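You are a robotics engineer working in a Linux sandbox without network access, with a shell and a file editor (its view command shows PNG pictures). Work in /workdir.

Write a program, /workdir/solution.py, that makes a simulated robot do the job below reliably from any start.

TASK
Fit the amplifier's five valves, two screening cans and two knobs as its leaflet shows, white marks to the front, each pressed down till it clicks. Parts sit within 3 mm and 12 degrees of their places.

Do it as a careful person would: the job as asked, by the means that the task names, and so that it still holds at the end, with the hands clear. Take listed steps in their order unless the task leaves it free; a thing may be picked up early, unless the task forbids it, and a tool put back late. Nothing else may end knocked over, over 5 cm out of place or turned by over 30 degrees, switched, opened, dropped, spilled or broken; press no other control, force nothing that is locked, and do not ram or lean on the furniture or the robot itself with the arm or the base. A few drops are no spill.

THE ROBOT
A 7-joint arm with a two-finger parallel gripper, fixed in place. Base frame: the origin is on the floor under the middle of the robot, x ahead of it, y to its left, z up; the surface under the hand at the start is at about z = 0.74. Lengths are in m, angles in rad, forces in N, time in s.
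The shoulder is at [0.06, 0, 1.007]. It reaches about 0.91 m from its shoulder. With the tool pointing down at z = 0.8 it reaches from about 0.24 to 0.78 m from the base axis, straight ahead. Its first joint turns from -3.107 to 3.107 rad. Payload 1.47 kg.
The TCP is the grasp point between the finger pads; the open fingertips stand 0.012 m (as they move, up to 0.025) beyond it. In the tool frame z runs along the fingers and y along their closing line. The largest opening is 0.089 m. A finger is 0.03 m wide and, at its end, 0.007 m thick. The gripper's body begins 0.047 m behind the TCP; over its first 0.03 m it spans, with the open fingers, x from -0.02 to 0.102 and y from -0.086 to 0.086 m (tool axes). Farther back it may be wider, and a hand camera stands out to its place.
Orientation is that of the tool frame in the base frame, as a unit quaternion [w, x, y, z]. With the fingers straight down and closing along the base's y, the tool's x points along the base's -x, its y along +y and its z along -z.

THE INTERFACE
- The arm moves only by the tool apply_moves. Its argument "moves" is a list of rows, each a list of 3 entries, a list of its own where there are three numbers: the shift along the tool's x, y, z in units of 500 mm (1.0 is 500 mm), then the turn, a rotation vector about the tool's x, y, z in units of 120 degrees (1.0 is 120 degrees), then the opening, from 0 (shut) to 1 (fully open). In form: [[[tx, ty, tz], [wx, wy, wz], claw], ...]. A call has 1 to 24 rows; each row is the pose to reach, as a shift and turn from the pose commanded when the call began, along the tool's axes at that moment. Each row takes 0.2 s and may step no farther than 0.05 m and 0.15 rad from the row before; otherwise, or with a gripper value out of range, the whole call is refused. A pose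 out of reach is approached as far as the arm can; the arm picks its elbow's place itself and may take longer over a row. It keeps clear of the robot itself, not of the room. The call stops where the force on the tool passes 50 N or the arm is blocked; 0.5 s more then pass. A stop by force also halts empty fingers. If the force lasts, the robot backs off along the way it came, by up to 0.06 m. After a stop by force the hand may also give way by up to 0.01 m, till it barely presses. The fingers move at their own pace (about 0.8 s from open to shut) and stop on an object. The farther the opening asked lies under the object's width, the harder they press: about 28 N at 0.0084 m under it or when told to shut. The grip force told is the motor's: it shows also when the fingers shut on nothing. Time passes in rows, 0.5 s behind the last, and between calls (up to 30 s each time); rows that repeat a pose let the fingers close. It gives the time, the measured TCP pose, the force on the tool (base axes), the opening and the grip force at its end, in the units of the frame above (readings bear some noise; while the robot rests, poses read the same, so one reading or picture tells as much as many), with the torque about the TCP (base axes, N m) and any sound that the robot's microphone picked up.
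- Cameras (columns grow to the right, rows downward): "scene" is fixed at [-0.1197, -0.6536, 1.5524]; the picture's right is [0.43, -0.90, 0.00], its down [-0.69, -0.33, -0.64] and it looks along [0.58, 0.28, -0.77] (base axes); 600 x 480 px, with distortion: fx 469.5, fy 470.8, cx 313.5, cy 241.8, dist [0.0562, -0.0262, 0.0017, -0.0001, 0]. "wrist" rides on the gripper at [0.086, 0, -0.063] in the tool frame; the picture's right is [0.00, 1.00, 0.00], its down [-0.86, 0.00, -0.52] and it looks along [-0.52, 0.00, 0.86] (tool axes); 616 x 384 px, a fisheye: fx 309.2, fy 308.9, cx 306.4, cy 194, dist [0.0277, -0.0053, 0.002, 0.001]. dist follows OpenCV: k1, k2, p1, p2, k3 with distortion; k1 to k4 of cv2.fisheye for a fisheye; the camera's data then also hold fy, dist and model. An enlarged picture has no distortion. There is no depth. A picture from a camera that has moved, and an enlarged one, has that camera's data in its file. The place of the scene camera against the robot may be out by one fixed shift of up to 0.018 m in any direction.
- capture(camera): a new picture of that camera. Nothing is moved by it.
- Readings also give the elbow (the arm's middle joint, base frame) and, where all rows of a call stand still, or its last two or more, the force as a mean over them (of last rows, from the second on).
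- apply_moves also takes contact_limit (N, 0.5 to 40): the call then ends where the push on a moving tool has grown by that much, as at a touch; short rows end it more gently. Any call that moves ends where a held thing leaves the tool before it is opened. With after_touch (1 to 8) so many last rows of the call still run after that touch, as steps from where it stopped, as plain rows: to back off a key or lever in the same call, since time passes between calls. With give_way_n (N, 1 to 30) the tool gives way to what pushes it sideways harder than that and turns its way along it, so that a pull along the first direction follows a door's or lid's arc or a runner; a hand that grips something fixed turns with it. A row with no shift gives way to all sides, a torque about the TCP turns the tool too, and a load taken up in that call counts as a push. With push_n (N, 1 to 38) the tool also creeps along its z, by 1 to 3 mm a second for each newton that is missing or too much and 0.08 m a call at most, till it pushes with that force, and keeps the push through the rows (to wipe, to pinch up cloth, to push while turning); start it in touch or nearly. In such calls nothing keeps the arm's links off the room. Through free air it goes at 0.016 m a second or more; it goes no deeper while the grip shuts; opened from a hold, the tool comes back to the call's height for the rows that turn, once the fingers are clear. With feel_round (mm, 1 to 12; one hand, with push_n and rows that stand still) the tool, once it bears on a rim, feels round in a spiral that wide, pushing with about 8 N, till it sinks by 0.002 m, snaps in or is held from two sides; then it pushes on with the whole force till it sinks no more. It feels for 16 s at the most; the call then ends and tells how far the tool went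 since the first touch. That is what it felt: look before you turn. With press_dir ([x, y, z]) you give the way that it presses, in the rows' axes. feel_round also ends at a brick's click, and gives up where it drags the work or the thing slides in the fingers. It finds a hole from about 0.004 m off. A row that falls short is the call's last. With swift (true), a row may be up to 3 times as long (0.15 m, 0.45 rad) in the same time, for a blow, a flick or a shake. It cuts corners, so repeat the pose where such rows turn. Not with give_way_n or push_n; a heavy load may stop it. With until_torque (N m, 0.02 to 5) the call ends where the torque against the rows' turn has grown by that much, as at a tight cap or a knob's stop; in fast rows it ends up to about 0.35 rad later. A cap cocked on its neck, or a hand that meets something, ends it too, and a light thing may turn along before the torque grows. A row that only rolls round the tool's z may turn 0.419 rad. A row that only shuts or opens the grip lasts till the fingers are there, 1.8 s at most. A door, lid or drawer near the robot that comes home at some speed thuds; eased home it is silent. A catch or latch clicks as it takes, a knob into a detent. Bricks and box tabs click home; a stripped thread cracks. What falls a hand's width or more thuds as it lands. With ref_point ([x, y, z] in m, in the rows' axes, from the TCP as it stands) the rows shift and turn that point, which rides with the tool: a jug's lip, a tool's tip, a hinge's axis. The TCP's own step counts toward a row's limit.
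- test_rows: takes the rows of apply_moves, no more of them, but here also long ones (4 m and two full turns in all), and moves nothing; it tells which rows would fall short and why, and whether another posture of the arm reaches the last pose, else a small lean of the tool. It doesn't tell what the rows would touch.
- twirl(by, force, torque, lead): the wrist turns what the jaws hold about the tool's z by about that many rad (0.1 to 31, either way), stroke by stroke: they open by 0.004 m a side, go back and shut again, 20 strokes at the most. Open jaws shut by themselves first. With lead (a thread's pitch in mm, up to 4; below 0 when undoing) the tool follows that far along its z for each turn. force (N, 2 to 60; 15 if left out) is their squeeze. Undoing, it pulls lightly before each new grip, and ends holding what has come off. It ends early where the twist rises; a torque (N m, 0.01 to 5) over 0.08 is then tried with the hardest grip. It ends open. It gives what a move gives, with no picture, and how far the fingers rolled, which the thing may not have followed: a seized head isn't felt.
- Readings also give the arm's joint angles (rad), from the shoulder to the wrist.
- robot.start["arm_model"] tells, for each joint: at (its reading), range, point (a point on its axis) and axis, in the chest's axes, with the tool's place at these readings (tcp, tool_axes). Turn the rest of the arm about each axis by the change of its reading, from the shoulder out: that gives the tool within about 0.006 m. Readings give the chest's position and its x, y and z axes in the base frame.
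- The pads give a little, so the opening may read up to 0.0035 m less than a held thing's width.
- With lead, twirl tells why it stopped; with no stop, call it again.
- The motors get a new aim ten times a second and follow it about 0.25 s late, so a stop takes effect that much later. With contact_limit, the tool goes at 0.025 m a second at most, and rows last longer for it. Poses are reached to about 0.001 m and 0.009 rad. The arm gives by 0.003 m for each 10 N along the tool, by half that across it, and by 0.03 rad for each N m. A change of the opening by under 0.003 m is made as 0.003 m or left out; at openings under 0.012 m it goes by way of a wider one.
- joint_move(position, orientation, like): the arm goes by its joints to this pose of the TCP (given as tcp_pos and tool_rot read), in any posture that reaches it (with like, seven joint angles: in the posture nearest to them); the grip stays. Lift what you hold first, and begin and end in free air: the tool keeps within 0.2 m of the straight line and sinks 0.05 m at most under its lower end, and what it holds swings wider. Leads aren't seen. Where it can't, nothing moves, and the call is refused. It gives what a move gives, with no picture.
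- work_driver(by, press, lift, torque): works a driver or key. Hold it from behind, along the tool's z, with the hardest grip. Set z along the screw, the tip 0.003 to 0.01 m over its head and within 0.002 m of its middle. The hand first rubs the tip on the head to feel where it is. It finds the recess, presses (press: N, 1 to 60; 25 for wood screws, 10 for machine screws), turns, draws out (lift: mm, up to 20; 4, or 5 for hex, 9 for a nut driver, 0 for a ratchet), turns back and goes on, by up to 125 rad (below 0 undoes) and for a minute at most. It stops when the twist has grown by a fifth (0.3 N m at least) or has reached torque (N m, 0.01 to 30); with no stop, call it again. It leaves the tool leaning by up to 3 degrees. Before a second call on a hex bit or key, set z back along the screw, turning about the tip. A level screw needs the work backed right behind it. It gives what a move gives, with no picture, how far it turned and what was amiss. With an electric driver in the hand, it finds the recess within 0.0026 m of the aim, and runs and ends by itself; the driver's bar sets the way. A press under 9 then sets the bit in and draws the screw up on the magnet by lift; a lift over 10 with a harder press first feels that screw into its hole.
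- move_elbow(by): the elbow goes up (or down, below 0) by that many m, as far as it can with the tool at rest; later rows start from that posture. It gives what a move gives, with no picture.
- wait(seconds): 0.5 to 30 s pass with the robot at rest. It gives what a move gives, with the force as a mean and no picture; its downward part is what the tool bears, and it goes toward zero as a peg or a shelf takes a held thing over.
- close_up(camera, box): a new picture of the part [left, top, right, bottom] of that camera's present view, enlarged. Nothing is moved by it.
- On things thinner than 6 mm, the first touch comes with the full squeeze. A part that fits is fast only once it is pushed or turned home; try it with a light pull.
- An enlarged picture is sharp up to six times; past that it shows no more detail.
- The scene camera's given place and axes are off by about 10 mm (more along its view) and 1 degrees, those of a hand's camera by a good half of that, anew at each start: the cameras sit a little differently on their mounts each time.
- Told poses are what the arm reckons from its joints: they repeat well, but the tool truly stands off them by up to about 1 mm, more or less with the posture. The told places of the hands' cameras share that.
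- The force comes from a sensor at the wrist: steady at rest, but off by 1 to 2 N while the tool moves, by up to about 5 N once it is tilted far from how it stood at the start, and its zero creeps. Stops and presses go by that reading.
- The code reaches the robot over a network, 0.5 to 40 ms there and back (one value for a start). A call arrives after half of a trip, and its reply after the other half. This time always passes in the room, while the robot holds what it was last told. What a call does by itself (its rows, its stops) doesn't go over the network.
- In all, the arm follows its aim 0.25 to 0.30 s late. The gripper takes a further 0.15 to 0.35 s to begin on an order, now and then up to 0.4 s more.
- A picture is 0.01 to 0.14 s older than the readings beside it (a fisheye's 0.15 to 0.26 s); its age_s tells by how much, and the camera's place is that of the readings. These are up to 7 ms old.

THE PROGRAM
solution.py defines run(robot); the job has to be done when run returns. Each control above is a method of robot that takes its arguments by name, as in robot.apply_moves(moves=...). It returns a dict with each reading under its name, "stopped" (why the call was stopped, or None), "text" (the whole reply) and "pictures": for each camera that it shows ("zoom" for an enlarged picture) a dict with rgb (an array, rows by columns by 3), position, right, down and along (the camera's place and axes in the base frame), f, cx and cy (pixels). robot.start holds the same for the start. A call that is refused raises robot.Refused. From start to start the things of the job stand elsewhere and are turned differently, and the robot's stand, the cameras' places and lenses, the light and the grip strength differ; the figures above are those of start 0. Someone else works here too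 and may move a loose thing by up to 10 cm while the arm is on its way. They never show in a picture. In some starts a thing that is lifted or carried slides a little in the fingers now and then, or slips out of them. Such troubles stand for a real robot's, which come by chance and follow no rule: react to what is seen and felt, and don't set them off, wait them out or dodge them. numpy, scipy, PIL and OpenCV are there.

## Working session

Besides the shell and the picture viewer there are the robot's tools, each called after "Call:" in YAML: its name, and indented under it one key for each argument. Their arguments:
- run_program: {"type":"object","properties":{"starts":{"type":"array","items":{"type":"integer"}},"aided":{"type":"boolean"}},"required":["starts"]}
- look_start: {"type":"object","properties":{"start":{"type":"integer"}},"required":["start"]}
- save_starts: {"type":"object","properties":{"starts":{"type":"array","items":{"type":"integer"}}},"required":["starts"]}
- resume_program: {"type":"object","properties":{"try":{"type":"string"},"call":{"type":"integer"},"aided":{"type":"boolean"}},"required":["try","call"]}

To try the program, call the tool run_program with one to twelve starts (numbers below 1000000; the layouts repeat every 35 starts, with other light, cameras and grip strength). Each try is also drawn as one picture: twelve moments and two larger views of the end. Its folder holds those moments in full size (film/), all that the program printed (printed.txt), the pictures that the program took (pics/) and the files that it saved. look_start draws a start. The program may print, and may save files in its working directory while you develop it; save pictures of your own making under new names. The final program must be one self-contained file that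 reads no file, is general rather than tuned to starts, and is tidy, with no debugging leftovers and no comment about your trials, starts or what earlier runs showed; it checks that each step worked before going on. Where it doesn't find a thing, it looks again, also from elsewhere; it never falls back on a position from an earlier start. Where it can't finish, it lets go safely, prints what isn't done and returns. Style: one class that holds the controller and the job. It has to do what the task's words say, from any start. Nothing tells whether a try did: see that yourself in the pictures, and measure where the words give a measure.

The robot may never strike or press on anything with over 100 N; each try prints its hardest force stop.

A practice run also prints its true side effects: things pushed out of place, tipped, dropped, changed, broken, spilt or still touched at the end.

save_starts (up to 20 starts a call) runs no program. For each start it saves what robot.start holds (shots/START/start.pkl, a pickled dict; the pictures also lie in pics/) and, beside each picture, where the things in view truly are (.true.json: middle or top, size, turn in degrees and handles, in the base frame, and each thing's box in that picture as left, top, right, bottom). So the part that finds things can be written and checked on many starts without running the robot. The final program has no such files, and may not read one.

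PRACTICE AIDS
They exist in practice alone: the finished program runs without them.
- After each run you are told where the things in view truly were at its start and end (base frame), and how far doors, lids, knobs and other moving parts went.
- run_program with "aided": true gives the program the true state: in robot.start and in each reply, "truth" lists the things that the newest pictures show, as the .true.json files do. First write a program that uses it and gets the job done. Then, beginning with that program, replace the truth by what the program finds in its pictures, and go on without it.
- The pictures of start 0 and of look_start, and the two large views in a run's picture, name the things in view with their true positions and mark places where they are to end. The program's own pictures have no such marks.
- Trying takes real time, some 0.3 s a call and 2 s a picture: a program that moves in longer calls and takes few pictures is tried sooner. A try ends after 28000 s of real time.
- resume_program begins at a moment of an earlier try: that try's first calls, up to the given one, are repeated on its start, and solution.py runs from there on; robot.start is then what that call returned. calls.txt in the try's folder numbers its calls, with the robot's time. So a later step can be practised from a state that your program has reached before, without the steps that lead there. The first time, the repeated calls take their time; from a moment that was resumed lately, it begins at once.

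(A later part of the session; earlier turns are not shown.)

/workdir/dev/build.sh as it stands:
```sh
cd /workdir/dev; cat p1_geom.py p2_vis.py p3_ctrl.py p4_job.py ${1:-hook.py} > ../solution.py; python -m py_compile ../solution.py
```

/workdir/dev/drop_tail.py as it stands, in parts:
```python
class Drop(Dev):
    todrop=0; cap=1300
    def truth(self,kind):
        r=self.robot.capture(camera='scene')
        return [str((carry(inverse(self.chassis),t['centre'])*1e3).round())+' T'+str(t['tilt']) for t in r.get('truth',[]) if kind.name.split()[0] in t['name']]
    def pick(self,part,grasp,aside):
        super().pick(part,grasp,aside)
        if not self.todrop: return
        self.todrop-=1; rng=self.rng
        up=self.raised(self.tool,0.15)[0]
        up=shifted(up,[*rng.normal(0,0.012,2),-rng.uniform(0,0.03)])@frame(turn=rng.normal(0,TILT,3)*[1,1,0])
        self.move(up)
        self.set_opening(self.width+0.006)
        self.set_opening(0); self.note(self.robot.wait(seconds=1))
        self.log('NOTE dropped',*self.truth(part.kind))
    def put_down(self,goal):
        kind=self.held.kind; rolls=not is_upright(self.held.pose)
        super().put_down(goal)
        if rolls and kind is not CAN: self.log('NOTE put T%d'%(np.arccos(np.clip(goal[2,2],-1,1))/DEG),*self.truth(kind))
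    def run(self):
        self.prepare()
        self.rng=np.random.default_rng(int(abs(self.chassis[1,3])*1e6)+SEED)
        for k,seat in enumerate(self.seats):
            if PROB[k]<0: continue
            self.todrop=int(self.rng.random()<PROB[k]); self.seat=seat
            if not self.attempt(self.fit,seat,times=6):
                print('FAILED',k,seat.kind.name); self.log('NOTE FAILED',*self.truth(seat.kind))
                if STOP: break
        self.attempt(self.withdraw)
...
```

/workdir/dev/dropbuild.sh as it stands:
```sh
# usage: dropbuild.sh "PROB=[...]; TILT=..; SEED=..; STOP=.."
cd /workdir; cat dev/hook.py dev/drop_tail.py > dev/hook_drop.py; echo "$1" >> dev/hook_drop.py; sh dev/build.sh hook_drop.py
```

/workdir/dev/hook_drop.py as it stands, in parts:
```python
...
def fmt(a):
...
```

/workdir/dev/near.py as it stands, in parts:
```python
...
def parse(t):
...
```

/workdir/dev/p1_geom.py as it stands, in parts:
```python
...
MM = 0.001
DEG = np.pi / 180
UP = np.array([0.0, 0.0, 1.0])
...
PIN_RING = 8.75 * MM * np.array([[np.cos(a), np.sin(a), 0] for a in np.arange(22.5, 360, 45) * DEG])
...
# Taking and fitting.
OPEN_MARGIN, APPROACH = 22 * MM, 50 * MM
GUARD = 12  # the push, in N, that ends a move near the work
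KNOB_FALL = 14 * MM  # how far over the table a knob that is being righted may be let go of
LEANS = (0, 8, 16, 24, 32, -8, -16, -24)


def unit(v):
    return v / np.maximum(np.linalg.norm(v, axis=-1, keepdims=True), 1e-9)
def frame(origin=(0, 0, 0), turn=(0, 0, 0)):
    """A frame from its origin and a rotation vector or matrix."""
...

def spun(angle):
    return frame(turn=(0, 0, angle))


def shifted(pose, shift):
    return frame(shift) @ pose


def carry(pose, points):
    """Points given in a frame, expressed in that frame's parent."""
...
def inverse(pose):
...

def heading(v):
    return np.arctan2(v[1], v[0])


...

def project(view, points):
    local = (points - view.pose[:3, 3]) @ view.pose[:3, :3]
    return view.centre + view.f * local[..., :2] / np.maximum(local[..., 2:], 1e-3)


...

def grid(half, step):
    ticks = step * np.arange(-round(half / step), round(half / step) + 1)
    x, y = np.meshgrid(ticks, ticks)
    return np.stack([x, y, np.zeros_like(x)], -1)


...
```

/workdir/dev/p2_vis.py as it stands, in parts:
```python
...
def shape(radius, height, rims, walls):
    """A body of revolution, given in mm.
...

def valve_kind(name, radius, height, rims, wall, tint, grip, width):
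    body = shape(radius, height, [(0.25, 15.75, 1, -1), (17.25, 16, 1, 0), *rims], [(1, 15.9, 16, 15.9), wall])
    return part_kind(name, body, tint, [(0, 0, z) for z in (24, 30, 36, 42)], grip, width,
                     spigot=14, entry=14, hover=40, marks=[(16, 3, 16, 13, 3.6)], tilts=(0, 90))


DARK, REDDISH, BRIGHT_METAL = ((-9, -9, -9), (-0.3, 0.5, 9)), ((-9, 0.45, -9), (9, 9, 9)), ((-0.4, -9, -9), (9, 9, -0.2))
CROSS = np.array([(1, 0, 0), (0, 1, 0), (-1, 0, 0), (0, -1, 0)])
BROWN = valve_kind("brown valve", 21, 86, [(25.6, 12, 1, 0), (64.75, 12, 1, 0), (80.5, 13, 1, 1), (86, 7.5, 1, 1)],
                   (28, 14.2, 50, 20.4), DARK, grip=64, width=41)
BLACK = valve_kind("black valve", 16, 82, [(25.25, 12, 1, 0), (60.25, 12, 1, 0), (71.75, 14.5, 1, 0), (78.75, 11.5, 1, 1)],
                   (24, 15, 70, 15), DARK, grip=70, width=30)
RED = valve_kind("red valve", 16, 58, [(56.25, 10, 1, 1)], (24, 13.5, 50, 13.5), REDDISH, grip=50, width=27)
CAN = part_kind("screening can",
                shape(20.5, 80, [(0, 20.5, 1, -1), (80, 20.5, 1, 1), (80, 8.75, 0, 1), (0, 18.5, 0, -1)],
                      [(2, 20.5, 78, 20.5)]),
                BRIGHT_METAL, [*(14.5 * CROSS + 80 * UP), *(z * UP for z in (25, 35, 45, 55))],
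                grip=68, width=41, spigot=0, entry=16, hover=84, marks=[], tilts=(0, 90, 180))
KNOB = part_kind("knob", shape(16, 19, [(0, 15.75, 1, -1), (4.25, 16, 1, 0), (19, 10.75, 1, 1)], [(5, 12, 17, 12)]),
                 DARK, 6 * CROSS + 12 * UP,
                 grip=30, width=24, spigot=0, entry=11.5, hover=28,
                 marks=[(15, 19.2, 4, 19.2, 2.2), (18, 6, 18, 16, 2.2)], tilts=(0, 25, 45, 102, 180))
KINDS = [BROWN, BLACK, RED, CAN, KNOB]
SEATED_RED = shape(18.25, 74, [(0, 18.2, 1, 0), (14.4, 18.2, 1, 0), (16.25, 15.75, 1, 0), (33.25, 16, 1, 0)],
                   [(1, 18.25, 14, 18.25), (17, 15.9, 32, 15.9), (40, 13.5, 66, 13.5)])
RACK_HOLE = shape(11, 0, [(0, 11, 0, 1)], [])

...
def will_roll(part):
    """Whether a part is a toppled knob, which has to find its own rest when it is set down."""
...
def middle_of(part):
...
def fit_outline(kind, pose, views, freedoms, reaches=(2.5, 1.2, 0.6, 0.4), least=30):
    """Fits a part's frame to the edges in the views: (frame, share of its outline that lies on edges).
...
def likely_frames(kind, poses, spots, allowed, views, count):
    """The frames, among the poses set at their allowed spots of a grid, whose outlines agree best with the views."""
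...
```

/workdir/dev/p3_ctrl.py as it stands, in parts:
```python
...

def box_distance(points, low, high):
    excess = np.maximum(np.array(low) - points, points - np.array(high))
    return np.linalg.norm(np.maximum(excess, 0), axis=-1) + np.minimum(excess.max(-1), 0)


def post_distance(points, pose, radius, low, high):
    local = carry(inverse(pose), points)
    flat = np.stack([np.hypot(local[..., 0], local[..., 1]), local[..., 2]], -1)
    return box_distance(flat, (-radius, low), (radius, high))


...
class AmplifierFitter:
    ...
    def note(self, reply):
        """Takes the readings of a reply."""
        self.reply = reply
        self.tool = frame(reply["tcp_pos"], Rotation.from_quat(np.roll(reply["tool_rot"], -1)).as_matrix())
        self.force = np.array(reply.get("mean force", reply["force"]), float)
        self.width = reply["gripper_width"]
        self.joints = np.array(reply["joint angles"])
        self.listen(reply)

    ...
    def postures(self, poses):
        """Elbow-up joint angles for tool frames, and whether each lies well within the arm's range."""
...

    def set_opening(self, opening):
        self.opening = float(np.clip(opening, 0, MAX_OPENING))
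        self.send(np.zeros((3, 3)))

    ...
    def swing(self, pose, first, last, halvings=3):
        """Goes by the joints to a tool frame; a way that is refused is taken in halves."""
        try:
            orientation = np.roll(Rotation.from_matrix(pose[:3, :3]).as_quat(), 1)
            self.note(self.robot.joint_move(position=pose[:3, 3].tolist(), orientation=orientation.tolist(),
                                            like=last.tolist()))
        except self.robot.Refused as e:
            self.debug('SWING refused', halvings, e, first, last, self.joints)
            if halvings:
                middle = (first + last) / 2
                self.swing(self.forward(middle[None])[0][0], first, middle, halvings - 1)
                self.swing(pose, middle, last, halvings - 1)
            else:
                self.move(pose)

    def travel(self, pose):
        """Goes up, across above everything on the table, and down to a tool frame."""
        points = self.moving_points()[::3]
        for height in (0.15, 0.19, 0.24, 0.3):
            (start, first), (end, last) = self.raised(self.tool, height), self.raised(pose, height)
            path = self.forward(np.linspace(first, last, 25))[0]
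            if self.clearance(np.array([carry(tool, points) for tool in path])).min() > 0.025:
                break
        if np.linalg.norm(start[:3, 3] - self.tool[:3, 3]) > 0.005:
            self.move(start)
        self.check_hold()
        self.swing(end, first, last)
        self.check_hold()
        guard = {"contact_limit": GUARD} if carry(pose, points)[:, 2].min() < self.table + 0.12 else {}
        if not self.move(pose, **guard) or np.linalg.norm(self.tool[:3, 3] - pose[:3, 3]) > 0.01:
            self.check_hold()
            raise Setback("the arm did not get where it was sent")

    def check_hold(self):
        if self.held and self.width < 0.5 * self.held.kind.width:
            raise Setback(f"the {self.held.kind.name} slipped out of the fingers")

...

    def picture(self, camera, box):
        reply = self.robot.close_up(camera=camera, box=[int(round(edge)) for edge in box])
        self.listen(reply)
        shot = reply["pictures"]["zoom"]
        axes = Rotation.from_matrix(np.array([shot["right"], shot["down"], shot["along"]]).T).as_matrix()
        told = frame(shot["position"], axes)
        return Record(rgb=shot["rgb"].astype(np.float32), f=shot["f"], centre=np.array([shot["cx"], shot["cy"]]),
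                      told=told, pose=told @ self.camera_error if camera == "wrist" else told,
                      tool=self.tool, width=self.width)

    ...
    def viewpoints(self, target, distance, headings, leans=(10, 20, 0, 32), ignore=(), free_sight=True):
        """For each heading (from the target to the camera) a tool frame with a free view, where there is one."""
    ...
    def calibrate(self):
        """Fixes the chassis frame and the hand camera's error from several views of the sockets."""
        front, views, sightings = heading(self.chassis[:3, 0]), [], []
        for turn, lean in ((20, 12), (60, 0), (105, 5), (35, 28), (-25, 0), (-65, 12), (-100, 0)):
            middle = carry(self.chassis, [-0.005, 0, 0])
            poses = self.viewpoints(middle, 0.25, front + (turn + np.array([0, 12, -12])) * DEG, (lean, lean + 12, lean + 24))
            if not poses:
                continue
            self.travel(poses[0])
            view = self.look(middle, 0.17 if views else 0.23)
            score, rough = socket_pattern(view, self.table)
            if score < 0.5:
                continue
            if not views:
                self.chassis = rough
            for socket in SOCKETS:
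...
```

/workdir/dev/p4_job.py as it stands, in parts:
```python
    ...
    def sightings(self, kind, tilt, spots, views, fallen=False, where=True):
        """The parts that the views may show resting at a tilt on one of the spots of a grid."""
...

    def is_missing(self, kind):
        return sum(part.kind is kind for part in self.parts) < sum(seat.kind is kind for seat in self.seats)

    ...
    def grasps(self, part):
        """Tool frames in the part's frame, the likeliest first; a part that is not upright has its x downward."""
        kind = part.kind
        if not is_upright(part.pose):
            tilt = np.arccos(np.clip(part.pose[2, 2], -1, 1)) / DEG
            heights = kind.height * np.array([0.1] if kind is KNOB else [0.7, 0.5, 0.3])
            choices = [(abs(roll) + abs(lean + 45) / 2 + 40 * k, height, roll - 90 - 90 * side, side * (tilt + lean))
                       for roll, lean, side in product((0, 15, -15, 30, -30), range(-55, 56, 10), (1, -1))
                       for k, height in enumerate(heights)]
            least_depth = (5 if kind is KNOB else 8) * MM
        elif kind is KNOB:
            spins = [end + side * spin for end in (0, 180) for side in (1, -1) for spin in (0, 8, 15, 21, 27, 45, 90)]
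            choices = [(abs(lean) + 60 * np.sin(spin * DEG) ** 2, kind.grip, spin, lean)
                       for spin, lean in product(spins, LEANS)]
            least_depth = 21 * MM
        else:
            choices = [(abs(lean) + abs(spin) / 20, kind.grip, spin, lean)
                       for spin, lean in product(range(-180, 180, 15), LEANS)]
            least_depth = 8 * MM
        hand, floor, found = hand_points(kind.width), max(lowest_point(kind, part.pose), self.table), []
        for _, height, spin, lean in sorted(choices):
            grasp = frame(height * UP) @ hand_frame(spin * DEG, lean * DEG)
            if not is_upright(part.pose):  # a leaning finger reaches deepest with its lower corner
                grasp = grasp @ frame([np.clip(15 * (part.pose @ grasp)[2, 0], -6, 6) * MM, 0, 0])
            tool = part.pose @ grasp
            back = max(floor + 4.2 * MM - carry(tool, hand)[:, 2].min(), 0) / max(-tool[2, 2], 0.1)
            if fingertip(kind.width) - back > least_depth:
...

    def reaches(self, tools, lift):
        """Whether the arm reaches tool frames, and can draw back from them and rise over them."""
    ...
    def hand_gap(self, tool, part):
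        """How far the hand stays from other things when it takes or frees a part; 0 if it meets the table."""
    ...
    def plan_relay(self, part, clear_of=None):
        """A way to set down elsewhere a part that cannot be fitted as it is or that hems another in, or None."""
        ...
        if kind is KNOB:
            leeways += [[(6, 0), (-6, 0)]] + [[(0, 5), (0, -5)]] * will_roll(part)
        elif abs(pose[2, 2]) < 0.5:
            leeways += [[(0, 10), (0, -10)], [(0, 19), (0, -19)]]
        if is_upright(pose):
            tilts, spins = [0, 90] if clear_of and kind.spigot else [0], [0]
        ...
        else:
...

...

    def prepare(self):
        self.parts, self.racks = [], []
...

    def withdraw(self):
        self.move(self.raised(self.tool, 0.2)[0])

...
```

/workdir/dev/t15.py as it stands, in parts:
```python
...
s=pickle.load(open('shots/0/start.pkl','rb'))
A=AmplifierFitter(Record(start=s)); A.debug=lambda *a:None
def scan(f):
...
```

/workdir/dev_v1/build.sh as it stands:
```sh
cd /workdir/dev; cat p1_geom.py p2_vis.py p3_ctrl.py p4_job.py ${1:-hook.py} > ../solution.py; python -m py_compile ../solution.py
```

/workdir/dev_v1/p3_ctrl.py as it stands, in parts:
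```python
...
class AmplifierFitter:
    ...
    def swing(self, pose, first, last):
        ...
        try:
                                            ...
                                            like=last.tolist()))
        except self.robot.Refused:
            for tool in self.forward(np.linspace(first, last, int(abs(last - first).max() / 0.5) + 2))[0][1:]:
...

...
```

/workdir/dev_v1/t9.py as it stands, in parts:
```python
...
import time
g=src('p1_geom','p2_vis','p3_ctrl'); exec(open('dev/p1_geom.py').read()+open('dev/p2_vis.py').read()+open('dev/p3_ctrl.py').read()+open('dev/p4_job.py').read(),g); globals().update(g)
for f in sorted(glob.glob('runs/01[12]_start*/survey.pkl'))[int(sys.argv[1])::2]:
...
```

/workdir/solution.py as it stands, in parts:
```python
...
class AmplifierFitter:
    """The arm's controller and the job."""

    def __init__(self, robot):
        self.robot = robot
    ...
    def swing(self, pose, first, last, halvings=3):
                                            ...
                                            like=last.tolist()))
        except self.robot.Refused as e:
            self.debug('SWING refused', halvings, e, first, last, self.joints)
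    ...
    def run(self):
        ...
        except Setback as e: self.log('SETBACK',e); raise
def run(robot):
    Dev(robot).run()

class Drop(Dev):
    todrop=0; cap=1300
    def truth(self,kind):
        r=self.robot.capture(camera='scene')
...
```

```bash
cd /workdir && python dev/lg.py runs/033* | sed 's/|/\n /g' | cut -c1-400; for s in 29 34 27; do echo == $s; tail -22 runs/033_start$s/log.txt | cut -c1-170; done
```

```text
033_start27 bro@c35: P G(0.92 -3 -1 0 1 -1 -0 d5) h-0.5 snap F25/4 
  bla@c77: P h1.6 snap F23/4 
  bla@c124: P thud <dropped [ 12. -40. 35.] T0 [-88. 314. -46.] T93> !!the black valve slipped out of the fingers!! 
  bla@c168: !!the black valve cannot be reached!! 
  bla@c280: !!the black valve cannot be reached!! 
  bla@c288: !!the black valve cannot be reached!! 
  bla@c296: !!the black valve cannot be reached!! 
  bla@c304: !!the black valve cannot be reached!! <FAILED [ 12. -40. 35.] T0 [-88. 314. -46.] T93>
033_start29 bro@c35: P G(0.97 -2 0 0 -0 -0 0 d5) thud <dropped [ -29. -224. -22.] T85> !!the brown valve slipped out of the fingers!! 
  bro@c81: !!the brown valve cannot be reached!! 
  bro@c147: R G(0.54 0 -0 -0 0 -0 -0 d21) S(0.52 -0 -0 0 0 0 -0 d22) <put T89 [215. 193. -44.] T85> R h0.4 <put T0 [ -63. -226. -5.] T0> P h0.7 snap F22/5 
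  bla@c265: P thud <dropped [ -37. -338. -48.] T92 [ 3. 251. -7.] T0> !!the black valve slipped out of the fingers!! 
  bla@c306: P h1.0 snap F23/8 
  bla@c350: !!the screening can was not where it had been!! 
  bla@c380: R <dropped [ -53. -282. -48.] T93 [ 11. -39. 33.] T0> !!the black valve slipped out of the fingers!! 
  bla@c424: R !!the black valve was not where it had been!! 
  bla@c463: R !!the black valve was not where it had been!! 
  bla@c538: R !!the black valve was not where it had been!! 
  bla@c607: R !!the black valve was not where it had been!! <FAILED [ -54. -283. -48.] T93 [ 11. -39. 33.] T0>
033_start34 bro@c35: P thud <dropped [-112. -304. -36.] T112> !!the brown valve slipped out of the fingers!! 
  bro@c75: R <put T89 [215. 191. -44.] T85> R S(0.95 1 -2 1 0 -2 0 d15) h2.1 <put T0 [-113. -244. -5.] T0> P h0.2 snap F21/3 
  bla@c195: P thud <dropped [ -12. -316. -48.] T92 [ 0. 240. -7.] T0> !!the black valve slipped out of the fingers!! 
  bla@c241: P h1.0 snap F24/6 
  bla@c316: R <dropped [ 152. -540. -42.] T90 [-40. 366. -23.] T0> !!the screening can slipped out of the fingers!! 
  bla@c367: R !!the black valve was not where it had been!! 
  bla@c400: R G(0.88 0 0 -2 0 0 0 d51) h1.2 <put T0 [ -38. -236. -7.] T0 [ 13. -41. 33.] T0> P h1.3 snap F23/4 
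  red@c489: P thud <dropped [ 75. 230. -19.] T0 [ 174. -345. -48.] T94> !!the red valve slipped out of the fingers!! 
  red@c532: !!the red valve cannot be reached!! 
  red@c548: !!the red valve cannot be reached!! 
  red@c564: !!the red valve cannot be reached!! 
  red@c580: !!the red valve cannot be reached!! 
  red@c596: !!the red valve cannot be reached!! <FAILED [ 75. 230. -19.] T0 [ 174. -345. -48.] T94>
== 29
1480s c580 refit black valve 0.7939 [[567.6 264.9 757.2] [ 0.8 92.1 -0.8]] d73 0.0517
1480s c580 plan False [[-15.5  -0.   56.9] [-0.  92.9  0. ]] [[ 405.  -199.1  756.6] [ 110.3   29.7 -110.3]] [ 0.34 19.    0.  ] black valve
1489s c584 refit black valve 0.8001 [[-0.   0.1 -0.1] [-0.2 -0.2 -0. ]] d74 0.0517
1510s c594 scan s75 2 587.4511
1543s c601 refit black valve 0.2864 [[569.9 136.8 854.2] [ 91.7  84.1 -58.4]] d76 0.0517
1565s c607 refit black valve 0.2944 [[580.5  52.  824.5] [-63.8  41.2 100. ]] d77 0.0517
1565s c607 SETBACK the black valve was not where it had been
1565s c607 === FIT black valve [12. 40.  0.]
1593s c613 scan s78 2 639.1817
1635s c619 refit black valve 0.2783 [[597.2 -28.9 811.3] [  26.1   14.1 -133.2]] d79 0.0517
1656s c627 refit black valve 0.2710 [[597.  -31.7 808.4] [  25.9   10.6 -132.9]] d80 0.0517
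1680s c634 scan s81 2 701.4944
1720s c641 refit black valve 0.7606 [[568.3 264.7 757.4] [ 0.7 92.1 -0.6]] d82 0.0517
1720s c641 part black valve [ -61. -283.  -47.] tilt 92 0.7606 True
1734s c649 refit black valve 0.7858 [[568.4 264.8 757.4] [ 0.7 92.  -0.7]] d83 0.0517
1734s c649 plan False [[-15.3  -0.   56.9] [-0. 93.  0.]] [[ 405.  -199.1  756.6] [ 110.3   29.7 -110.3]] [ 0.3 19.   0. ] black valve
1743s c653 refit black valve 0.8094 [[ 0.1 -0.1 -0.5] [-0.3 -0.2 -0. ]] d84 0.0517
1764s c663 scan s85 2 731.9592
1805s c670 refit black valve 0.7575 [[568.8 264.6 757.1] [ 0.3 91.9 -0.3]] d86 0.0517
1805s c670 part black valve [ -61. -283.  -47.] tilt 92 0.7575 True
1805s c670 SETBACK the black valve was not where it had been
1805s c670 NOTE FAILED [ -54. -283.  -48.] T93 [ 11. -39.  33.] T0
== 34
1012s c532 part red valve [ 168. -339.  -48.] tilt 93 0.6671 True
1012s c532 === FIT red valve [  12. -120.    0.]
1023s c540 refit red valve 0.7497 [[410.3 336.7 756.6] [ 30.9  89.7 -29. ]] d67 0.0887
1041s c548 refit knob 0.8025 [[415.4 300.9 740.5] [ 0.  0. -0.]] d68 0.0887
1041s c548 SETBACK the red valve cannot be reached
1041s c548 === FIT red valve [  12. -120.    0.]
1054s c556 refit red valve 0.6956 [[410.5 336.3 756.5] [ 30.9  89.7 -29. ]] d69 0.0887
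1072s c564 refit knob 0.8179 [[415.4 301.  740.7] [  -0.1   -0.1 -176.3]] d70 0.0887
1072s c564 SETBACK the red valve cannot be reached
1072s c564 === FIT red valve [  12. -120.    0.]
1086s c572 refit red valve 0.6810 [[410.2 335.9 756.6] [ 30.9  89.8 -29.1]] d71 0.0887
1104s c580 refit knob 0.8116 [[415.3 300.7 740.7] [  -0.2   -0.1 -176.3]] d72 0.0887
1104s c580 SETBACK the red valve cannot be reached
1104s c580 === FIT red valve [  12. -120.    0.]
1117s c588 refit red valve 0.7461 [[410.5 336.3 756.7] [ 30.8  89.7 -29. ]] d73 0.0887
1136s c596 refit knob 0.8183 [[415.2 300.8 740.9] [  -0.3   -0.1 -176.4]] d74 0.0887
1136s c596 SETBACK the red valve cannot be reached
1136s c596 === FIT red valve [  12. -120.    0.]
1149s c604 refit red valve 0.6363 [[410.5 335.3 756.5] [ 31.1  89.7 -29.2]] d75 0.0887
1167s c612 refit knob 0.8141 [[415.3 300.8 740.9] [  -0.4   -0.2 -176.2]] d76 0.0887
1167s c612 SETBACK the red valve cannot be reached
1167s c612 NOTE FAILED [ 75. 230. -19.] T0 [ 174. -345.  -48.] T94
== 27
614s c241 refit black valve 0.1654 [[ 542.5 -179.5  837.4] [-132.3   40.3   84.2]] d30 0.0888
638s c247 scan s31 2 277.8731
669s c253 refit black valve 0.2566 [[621.4  32.9 823.8] [-56.6  46.6  88.7]] d32 0.0888
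690s c259 refit black valve 0.2510 [[601.1  74.4 853.8] [ 71.5  97.  -45.5]] d33 0.0888
715s c265 scan s34 2 323.0221
742s c272 refit black valve 0.5643 [[ 704.9 -353.5  757. ] [ 93.1  53.7 -89.1]] d35 0.0888
742s c272 part black valve [-85. 319. -46.] tilt 92 0.5643 True
759s c280 refit black valve 0.5892 [[ 704.9 -353.8  755.7] [ 93.4  53.3 -89.5]] d36 0.0888
759s c280 SETBACK the black valve cannot be reached
759s c280 === FIT black valve [12. 40.  0.]
774s c288 refit black valve 0.6711 [[ 705.3 -354.1  755.1] [ 94.1  52.7 -90. ]] d37 0.0888
774s c288 SETBACK the black valve cannot be reached
774s c288 === FIT black valve [12. 40.  0.]
790s c296 refit black valve 0.6527 [[ 705.4 -355.3  755.7] [ 94.2  52.3 -90.5]] d38 0.0888
790s c296 SETBACK the black valve cannot be reached
790s c296 === FIT black valve [12. 40.  0.]
804s c304 refit black valve 0.7054 [[ 706.5 -355.1  757.2] [ 94.   52.4 -90.4]] d39 0.0888
804s c304 SETBACK the black valve cannot be reached
804s c304 === FIT black valve [12. 40.  0.]
818s c312 refit black valve 0.6423 [[ 705.9 -353.9  757.1] [ 93.4  52.9 -89.9]] d40 0.0888
818s c312 SETBACK the black valve cannot be reached
818s c312 NOTE FAILED [ 12. -40.  35.] T0 [-88. 314. -46.] T93
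```

```bash
cd /workdir && sed -n 652,660p runs/033_start29/calls.txt | cut -c1-260; cat > /tmp/v.py <<'E'
import sys; sys.path.insert(0,'/workdir/dev')
from t15 import *
import time
def case(d,kind,txt,extra=()):
    scan(sorted(glob.glob(d+'/s[0-9]*.pkl'))[-1]); part=Record(kind=kind,pose=parse(txt),seat=None,fallen=True); A.parts.append(part); return part
def show(part):
    g=A.grasps(part); tools=part.pose@g; r=A.reaches(tools,0.05)
    print(part.kind.name,len(g),'reach',r.sum(),'ik',A.postures(tools)[1].sum(),'gaps',np.sort([A.hand_gap(t,part) for t in tools[r]])[::-1][:8]*1e3)
p=case('runs/033_start27',BLACK,'705.9 -353.9  757.1 93.4  52.9 -89.9'); p.pose=p.pose@spun(heading(-p.pose[2,:3])); show(p)
print((carry(inverse(A.chassis),middle_of(p))*1e3).round(),[(q.kind.name,(middle_of(q)*1e3).round()) for q in A.parts])
p=case('runs/033_start34',RED,'410.5 335.3 756.5 31.1  89.7 -29.2'); p.pose=p.pose@spun(heading(-p.pose[2,:3])); show(p)
k=min((q for q in A.parts if q.kind is KNOB),key=lambda q:np.linalg.norm(middle_of(q)-middle_of(p))); k.pose=parse('415.3 300.8 740.9 -0.4   -0.2 -176.2'); show(k)
print(carry(inverse(p.pose),middle_of(k))*1e3)
E
python /tmp/v.py; python dev/mont.py view/a.png 3 600 runs/033_start27/d040_refit.jpg runs/033_start34/d075_refit.jpg runs/033_start29/d084_refit.jpg
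```

```text
652 1734.3 s apply_moves
653 1734.3 s close_up
654 1737.1 s apply_moves
655 1738.8 s joint_move
656 1743.2 s apply_moves
657 1743.2 s close_up
658 1744.2 s apply_moves
659 1746.8 s apply_moves
660 1747.9 s apply_moves
black valve 48 reach 0 ik 0 gaps []
[-85. 319. -46.] [('screening can', array([625., 274., 760.])), ('screening can', array([ 568., -387.,  779.])), ('brown valve', array([656., -70., 844.])), ('knob', array([ 390., -308.,  749.])), ('black valve', array([588., -30., 842.])), ('knob', array([366., 197., 749.])), ('red valve', array([516., 157., 790.])), ('red valve', array([ 533., -294.,  791.])), ('black valve', array([ 685., -389.,  756.]))]
red valve 8 reach 8 ik 8 gaps [-7.92 -7.92 -7.92 -7.92 -8.79 -8.79 -8.79 -8.79]
knob 224 reach 188 ik 188 gaps [-3.29 -3.9  -4.28 -5.46 -7.5  -7.78 -7.9  -8.39]
[  4.54 -24.09  25.46]
```

View /workdir/view/a.png

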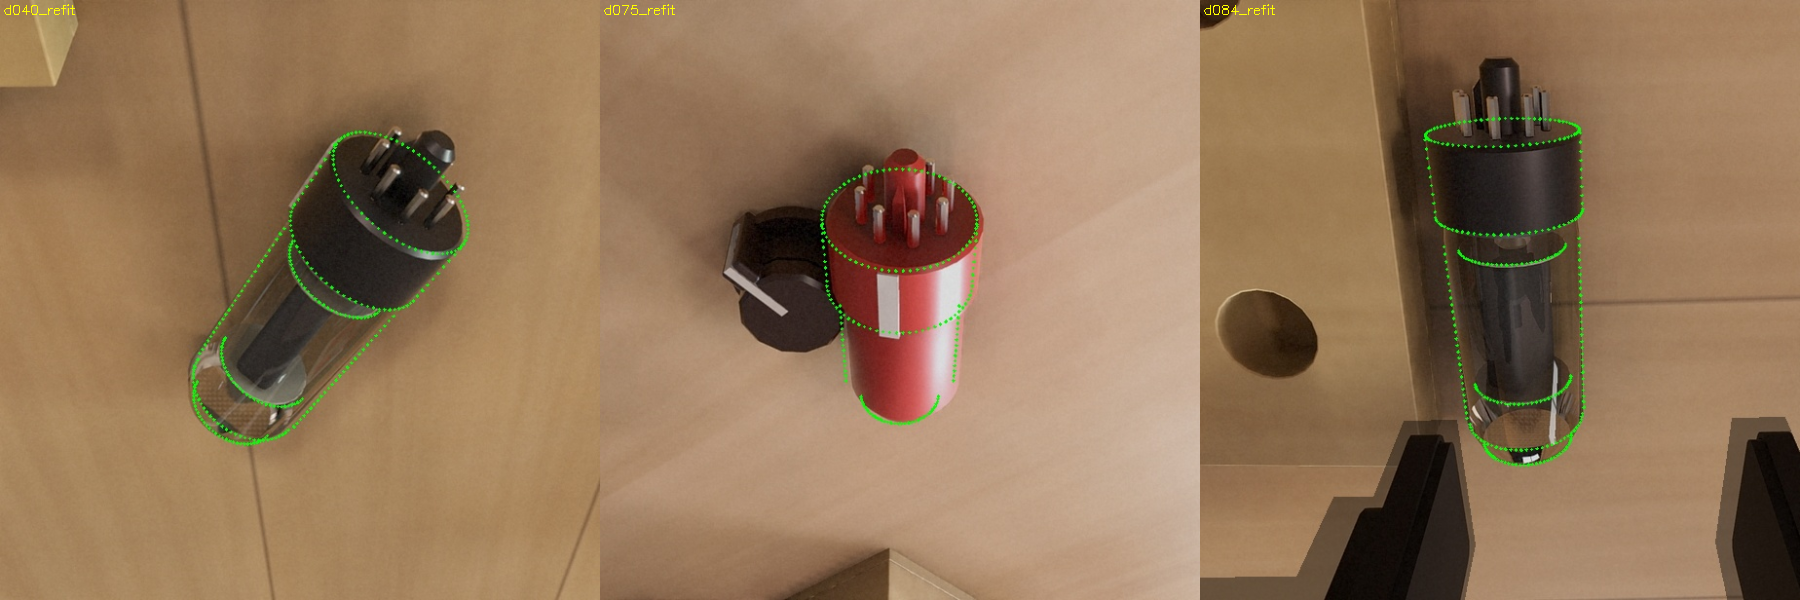

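```bash
cd /workdir && python - <<'E'
p='dev/p4_job.py'; s=open(p).read()
def rep(a,b,n=1):
    global s
    assert s.count(a)==n,(a,s.count(a)); s=s.replace(a,b)
rep("least_depth = (5 if kind is KNOB else 8) * MM","least_depth = (8 if kind is CAN else 5) * MM")
rep("""            leeways += [[(6, 0), (-6, 0)]] + [[(0, 5), (0, -5)]] * will_roll(part)
        elif abs(pose[2, 2]) < 0.5:
            leeways += [[(0, 10), (0, -10)], [(0, 19), (0, -19)]]
""","""            leeways += [[(6, 0), (-6, 0)]] + [[(0, 5), (0, -5)]] * will_roll(part) + [[(10, 0), (-10, 0)]]
        elif abs(pose[2, 2]) < 0.5:
            leeways += [[(0, aside), (0, -aside)] for aside in (10, (OPEN_MARGIN / 2 + 0.19 * kind.width) / MM)]
""")
open(p,'w').write(s)
E
sh dev/build.sh; cat >> /tmp/v.py <<'E'
for q,c in ((p,None),(k,p)):
    t=time.time(); r=A.plan_relay(q,c); print(r and [fmt(x) for x in r],time.time()-t)
p=case('runs/033_start27',BLACK,'705.9 -353.9  757.1 93.4  52.9 -89.9'); t=time.time(); r=A.plan_relay(p); print(r and [fmt(x) for x in r],time.time()-t)
p=case('runs/033_start29',BLACK,'568.4 264.8 757.4  0.7 92.  -0.7'); A.parts=[q for q in A.parts if q is p or q.kind is not BLACK or q.seat]; t=time.time(); r=A.plan_relay(p); print(r and [fmt(x) for x in r],time.time()-t)
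E
python /tmp/v.py
```

```text
black valve 76 reach 8 ik 8 gaps [17.98 17.98 15.71 15.71 12.5  12.5  10.56 10.56]
[-85. 319. -46.] [('screening can', array([625., 274., 760.])), ('screening can', array([ 568., -387.,  779.])), ('brown valve', array([656., -70., 844.])), ('knob', array([ 390., -308.,  749.])), ('black valve', array([588., -30., 842.])), ('knob', array([366., 197., 749.])), ('red valve', array([516., 157., 790.])), ('red valve', array([ 533., -294.,  791.])), ('black valve', array([ 685., -389.,  756.]))]
red valve 48 reach 48 ik 48 gaps [-5.55 -5.55 -6.12 -6.69 -6.69 -6.77 -6.77 -6.87]
knob 224 reach 188 ik 188 gaps [-3.29 -3.9  -4.28 -5.46 -7.5  -7.78 -7.9  -8.39]
[  4.54 -24.09  25.46]
None 1.4649591445922852
['[[ 6.9  6.9 32.4] [-66.  159.4   4.6]]', '[[ 420.3 -220.9  740.7] [  0.    0.  179.9]]', '[ 0. -0.  0.]'] 2.4739630222320557
['[[-18.8  -5.   39.8] [-10.8  82.3  12.3]]', '[[ 455.1 -149.5  755.5] [ 110.4   29.6 -110.4]]', '[ 0. -0. -0.]'] 0.25844764709472656
['[[-15.3  -0.   56.9] [-0. 93.  0.]]', '[[ 405.  -199.1  756.6] [ 110.3   29.7 -110.3]]', '[ 0.    0.02 -0.  ]'] 1.3173987865447998
```

```bash
cd /workdir && cat > dev/final.py <<'E'
import re,ast
s=''.join(open(f'/workdir/dev/{n}.py').read() for n in ('p1_geom','p2_vis','p3_ctrl','p4_job'))
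s=re.sub(r'^ *self\.debug\(.*\n','',s,flags=re.M).replace('Refused as e:','Refused:')
s=s.rstrip('\n')+'\n\n\ndef run(robot):\n    AmplifierFitter(robot).run()\n'
open('/workdir/solution.py','w').write(s)
t=ast.parse(s)
for i,l in enumerate(s.split('\n'),1):
    if len(l)>120 or l!=l.rstrip() or 'debug' in l: print('LINE',i,len(l),l.strip())
words=re.findall(r'\w+',s)
for n in ast.walk(t):
    if isinstance(n,ast.FunctionDef):
        if words.count(n.name)<2 and n.name!='__init__': print('UNUSED',n.name)
        st={x.id for x in ast.walk(n) if isinstance(x,ast.Name) and isinstance(x.ctx,ast.Store)}|{a.arg for a in n.args.args}
        ld={x.id for x in ast.walk(n) if isinstance(x,ast.Name) and isinstance(x.ctx,ast.Load)}
        if st-ld-{'_'}: print('UNREAD',n.name,st-ld-{'_'})
for n in t.body:
    if isinstance(n,ast.Assign):
        for x in ast.walk(n.targets[0]):
            if isinstance(x,ast.Name) and words.count(x.id)<2: print('UNUSED',x.id)
for a in set(re.findall(r'self\.(\w+) *=',s)):
    if len(re.findall(r'self\.%s\b(?! *=[^=])'%a,s))==0: print('ATTR',a)
top=[n for n in t.body if isinstance(n,ast.FunctionDef)]+[m for n in t.body if isinstance(n,ast.ClassDef) for m in n.body if isinstance(m,ast.FunctionDef)]
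print('no doc:',[n.name for n in top if not ast.get_docstring(n)]); print(len(s.split('\n')),'lines')
E
python dev/final.py
```

```text
LINE 199 121 DARK, REDDISH, BRIGHT_METAL = ((-9, -9, -9), (-0.3, 0.5, 9)), ((-9, 0.45, -9), (9, 9, 9)), ((-0.4, -9, -9), (9, 9, -0.2))
LINE 203 123 BLACK = valve_kind("black valve", 16, 82, [(25.25, 12, 1, 0), (60.25, 12, 1, 0), (71.75, 14.5, 1, 0), (78.75, 11.5, 1, 1)],
LINE 787 126 poses = self.viewpoints(middle, 0.25, front + (turn + np.array([0, 12, -12])) * DEG, (lean, lean + 12, lean + 24))
LINE 871 121 return [part for tilt in ((0, 90) if kind is CAN else (0,)) for part in self.sightings(kind, tilt, spots, views)]
LINE 1061 121 taken = [(other, 0.1 if other is clear_of else room) for other in self.parts if other is not part or not in_rack]
LINE 1062 124 spots = [spot for spot in spots if all(np.linalg.norm((spot - middle_of(other))[:2]) > gap for other, gap in taken)]
LINE 1169 128 fit = least_squares(lambda x: (project(view, carry(goal, PIN_RING) + [*x, 0]) - pixels).ravel(), [0, 0], x_scale=MM)
LINE 1177 131 guess = [*likely_frames(landmark, [frame(turn=goal[:3, :3])], spots, [np.ones(spots.shape[:2], bool)], [view], 1), goal][0]
LINE 1258 122 """Stands the held valve in a rack hole, or lowers the held part to the table; finds it anew if it has to roll."""
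ATTR joints
no doc: ['unit', 'spun', 'shifted', 'inverse', 'rotation_vector', 'wrap', 'heading', 'project', 'grid', 'valve_kind', 'is_upright', 'middle_of', 'box_distance', 'post_distance', 'run', '__init__', 'set_opening', 'check_hold', 'picture', 'loose_parts', 'is_missing', 'forget', 'prepare', 'withdraw', 'run']
1393 lines
```

```bash
cd /workdir && cp -r dev dev_v2 && python - <<'E'
def edit(p,pairs):
    s=open(p).read()
    for a,b in pairs:
        assert s.count(a)==1,(p,a,s.count(a)); s=s.replace(a,b)
    open(p,'w').write(s)
def doc(sig,text,ind='    '):
    return (sig+'\n',sig+'\n'+ind+'"""'+text+'"""\n')
edit('dev/p1_geom.py',[
 ('''OPEN_MARGIN, APPROACH = 22 * MM, 50 * MM
''','''OPEN_MARGIN = 22 * MM  # how much wider than a part the fingers open
APPROACH = 50 * MM  # how far behind a grasp the hand stops to look
'''),
 ('LEANS = (0, 8, 16, 24, 32, -8, -16, -24)\n\n\n','LEANS = (0, 8, 16, 24, 32, -8, -16, -24)  # of the hand on an upright part, in degrees\n\n\n# ---------------------------------------------------------------- geometry\n\n'),
 doc('def spun(angle):','A frame turned about z.'),
 doc('def shifted(pose, shift):',"A frame moved along its parent's axes."),
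 doc('def heading(v):','The angle of a vector about z.'),
 doc('def project(view, points):','The pixels at which a view shows points.'),
 doc('def grid(half, step):','A square of points round the origin, in the plane z = 0.'),
])
edit('dev/p2_vis.py',[
 doc('def valve_kind(name, radius, height, rims, wall, tint, grip, width):','A kind of valve: its bulb, given in mm, on the base that all valves share.'),
 ('DARK, REDDISH, BRIGHT_METAL = ((-9, -9, -9), (-0.3, 0.5, 9)), ((-9, 0.45, -9), (9, 9, 9)), ((-0.4, -9, -9), (9, 9, -0.2))\n',
  'DARK = ((-9, -9, -9), (-0.3, 0.5, 9))\nREDDISH = ((-9, 0.45, -9), (9, 9, 9))\nBRIGHT_METAL = ((-0.4, -9, -9), (9, 9, -0.2))\n'),
 ('''BROWN = valve_kind("brown valve", 21, 86, [(25.6, 12, 1, 0), (64.75, 12, 1, 0), (80.5, 13, 1, 1), (86, 7.5, 1, 1)],
''','''BROWN = valve_kind("brown valve", 21, 86,
                   [(25.6, 12, 1, 0), (64.75, 12, 1, 0), (80.5, 13, 1, 1), (86, 7.5, 1, 1)],
'''),
 ('''BLACK = valve_kind("black valve", 16, 82, [(25.25,''','''BLACK = valve_kind("black valve", 16, 82,
                   [(25.25,'''),
 ('''                 DARK, 6 * CROSS + 12 * UP,
                 grip=30, width=24,''','''                 DARK, 6 * CROSS + 12 * UP, grip=30, width=24,'''),
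 ('KINDS = [BROWN, BLACK, RED, CAN, KNOB]\n','KINDS = [BROWN, BLACK, RED, CAN, KNOB]\n\n# Landmarks: a red valve on its socket, for the cans, and the mouth of a hole in a rack.\n'),
])
edit('dev/p3_ctrl.py',[
 doc('def box_distance(points, low, high):','The distance of points from a box; below zero inside it.'),
 doc('def post_distance(points, pose, radius, low, high):',"The distance of points from a cylinder along a frame's z; below zero inside it."),
 ('        self.joints = np.array(reply["joint angles"])\n',''),
 (', first, last, self.joints)',', first, last)'),
 doc('    def set_opening(self, opening):','Opens or shuts the fingers with the arm at rest.','        '),
 doc('    def check_hold(self):','Raises a setback if the fingers have lost their part.','        '),
 doc('    def picture(self, camera, box):',"An enlarged picture, with its camera's data and the hand's state.",'        '),
 ('''        for turn, lean in ((20, 12), (60, 0), (105, 5), (35, 28), (-25, 0), (-65, 12), (-100, 0)):
            middle = carry(self.chassis, [-0.005, 0, 0])
            poses = self.viewpoints(middle, 0.25, front + (turn + np.array([0, 12, -12])) * DEG, (lean, lean + 12, lean + 24))
''','''        for turn, lean in ((20, 12), (60, 0), (105, 5), (35, 28), (-25, 0), (-65, 12), (-100, 0)):
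            middle = carry(self.chassis, [-0.005, 0, 0])
            headings = front + (turn + np.array([0, 12, -12])) * DEG
            poses = self.viewpoints(middle, 0.25, headings, (lean, lean + 12, lean + 24))
'''),
])
edit('dev/p4_job.py',[
 ('''        return [part for tilt in ((0, 90) if kind is CAN else (0,)) for part in self.sightings(kind, tilt, spots, views)]
''','''        tilts = (0, 90) if kind is CAN else (0,)
        return [part for tilt in tilts for part in self.sightings(kind, tilt, spots, views)]
'''),
 ('''        taken = [(other, 0.1 if other is clear_of else room) for other in self.parts if other is not part or not in_rack]
        spots = [spot for spot in spots if all(np.linalg.norm((spot - middle_of(other))[:2]) > gap for other, gap in taken)]
''','''        taken = [(middle_of(other), 0.1 if other is clear_of else room)
                 for other in self.parts if other is not part or not in_rack]
        spots = [spot for spot in spots if all(np.linalg.norm((spot - place)[:2]) > gap for place, gap in taken)]
'''),
 ('''            fit = least_squares(lambda x: (project(view, carry(goal, PIN_RING) + [*x, 0]) - pixels).ravel(), [0, 0], x_scale=MM)
''','''            pins = carry(goal, PIN_RING)
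            fit = least_squares(lambda x: (project(view, pins + [*x, 0]) - pixels).ravel(), [0, 0], x_scale=MM)
'''),
 ('''        guess = [*likely_frames(landmark, [frame(turn=goal[:3, :3])], spots, [np.ones(spots.shape[:2], bool)], [view], 1), goal][0]
        fitted, share = fit_outline(landmark, guess, [view], np.diag([doubt, doubt, 0.2 * MM, 0, 0, 0])[:3])
''','''        everywhere = np.ones(spots.shape[:2], bool)
        guesses = likely_frames(landmark, [frame(turn=goal[:3, :3])], spots, [everywhere], [view], 1) or [goal]
        fitted, share = fit_outline(landmark, guesses[0], [view], np.diag([doubt, doubt, 0.2 * MM, 0, 0, 0])[:3])
'''),
 ('"""Stands the held valve in a rack hole, or lowers the held part to the table; finds it anew if it has to roll."""',
  '"""Stands the held valve in a rack, or lowers the held part to the table; one that rolls is found anew."""'),
 doc('    def is_missing(self, kind):','Whether fewer parts of a kind are listed than the amplifier takes.','        '),
 doc('    def prepare(self):','Finds the amplifier and all its parts.','        '),
 doc('    def withdraw(self):','Raises the hand clear of the work.','        '),
 doc('    def run(self):',"Fits the parts in the leaflet's order, and tells what is left undone.",'        '),
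])
E
python dev/final.py; python -m py_compile solution.py; grep -n 'reply\b' solution.py | head -20; grep -n 'joints' dev/hook.py dev/drop_tail.py
```

```text
no doc: ['unit', 'inverse', 'rotation_vector', 'wrap', 'is_upright', 'middle_of', 'run', '__init__', 'loose_parts', 'forget']
1420 lines
580:    def note(self, reply):
581:        """Takes the readings of a reply."""
582:        self.reply = reply
583:        self.tool = frame(reply["tcp_pos"], Rotation.from_quat(np.roll(reply["tool_rot"], -1)).as_matrix())
584:        self.force = np.array(reply.get("mean force", reply["force"]), float)
585:        self.width = reply["gripper_width"]
586:        self.listen(reply)
588:    def listen(self, reply):
590:        for sound in re.findall("snap|click|pop", str(reply.get("heard", ""))):
633:        return not self.reply["stopped"]
748:        reply = self.robot.close_up(camera=camera, box=[int(round(edge)) for edge in box])
749:        self.listen(reply)
750:        shot = reply["pictures"]["zoom"]
```

```bash
cd /workdir && sed -i 's/cap=1300/cap=1600/' dev/drop_tail.py; sh dev/dropbuild.sh "PROB=[0,0,0,0,0,0.6,0.6,0.8,0.8]; TILT=0.2; SEED=5; STOP=1"; tail -1 solution.py
```

```text
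PROB=[0,0,0,0,0,0.6,0.6,0.8,0.8]; TILT=0.2; SEED=5; STOP=1
```

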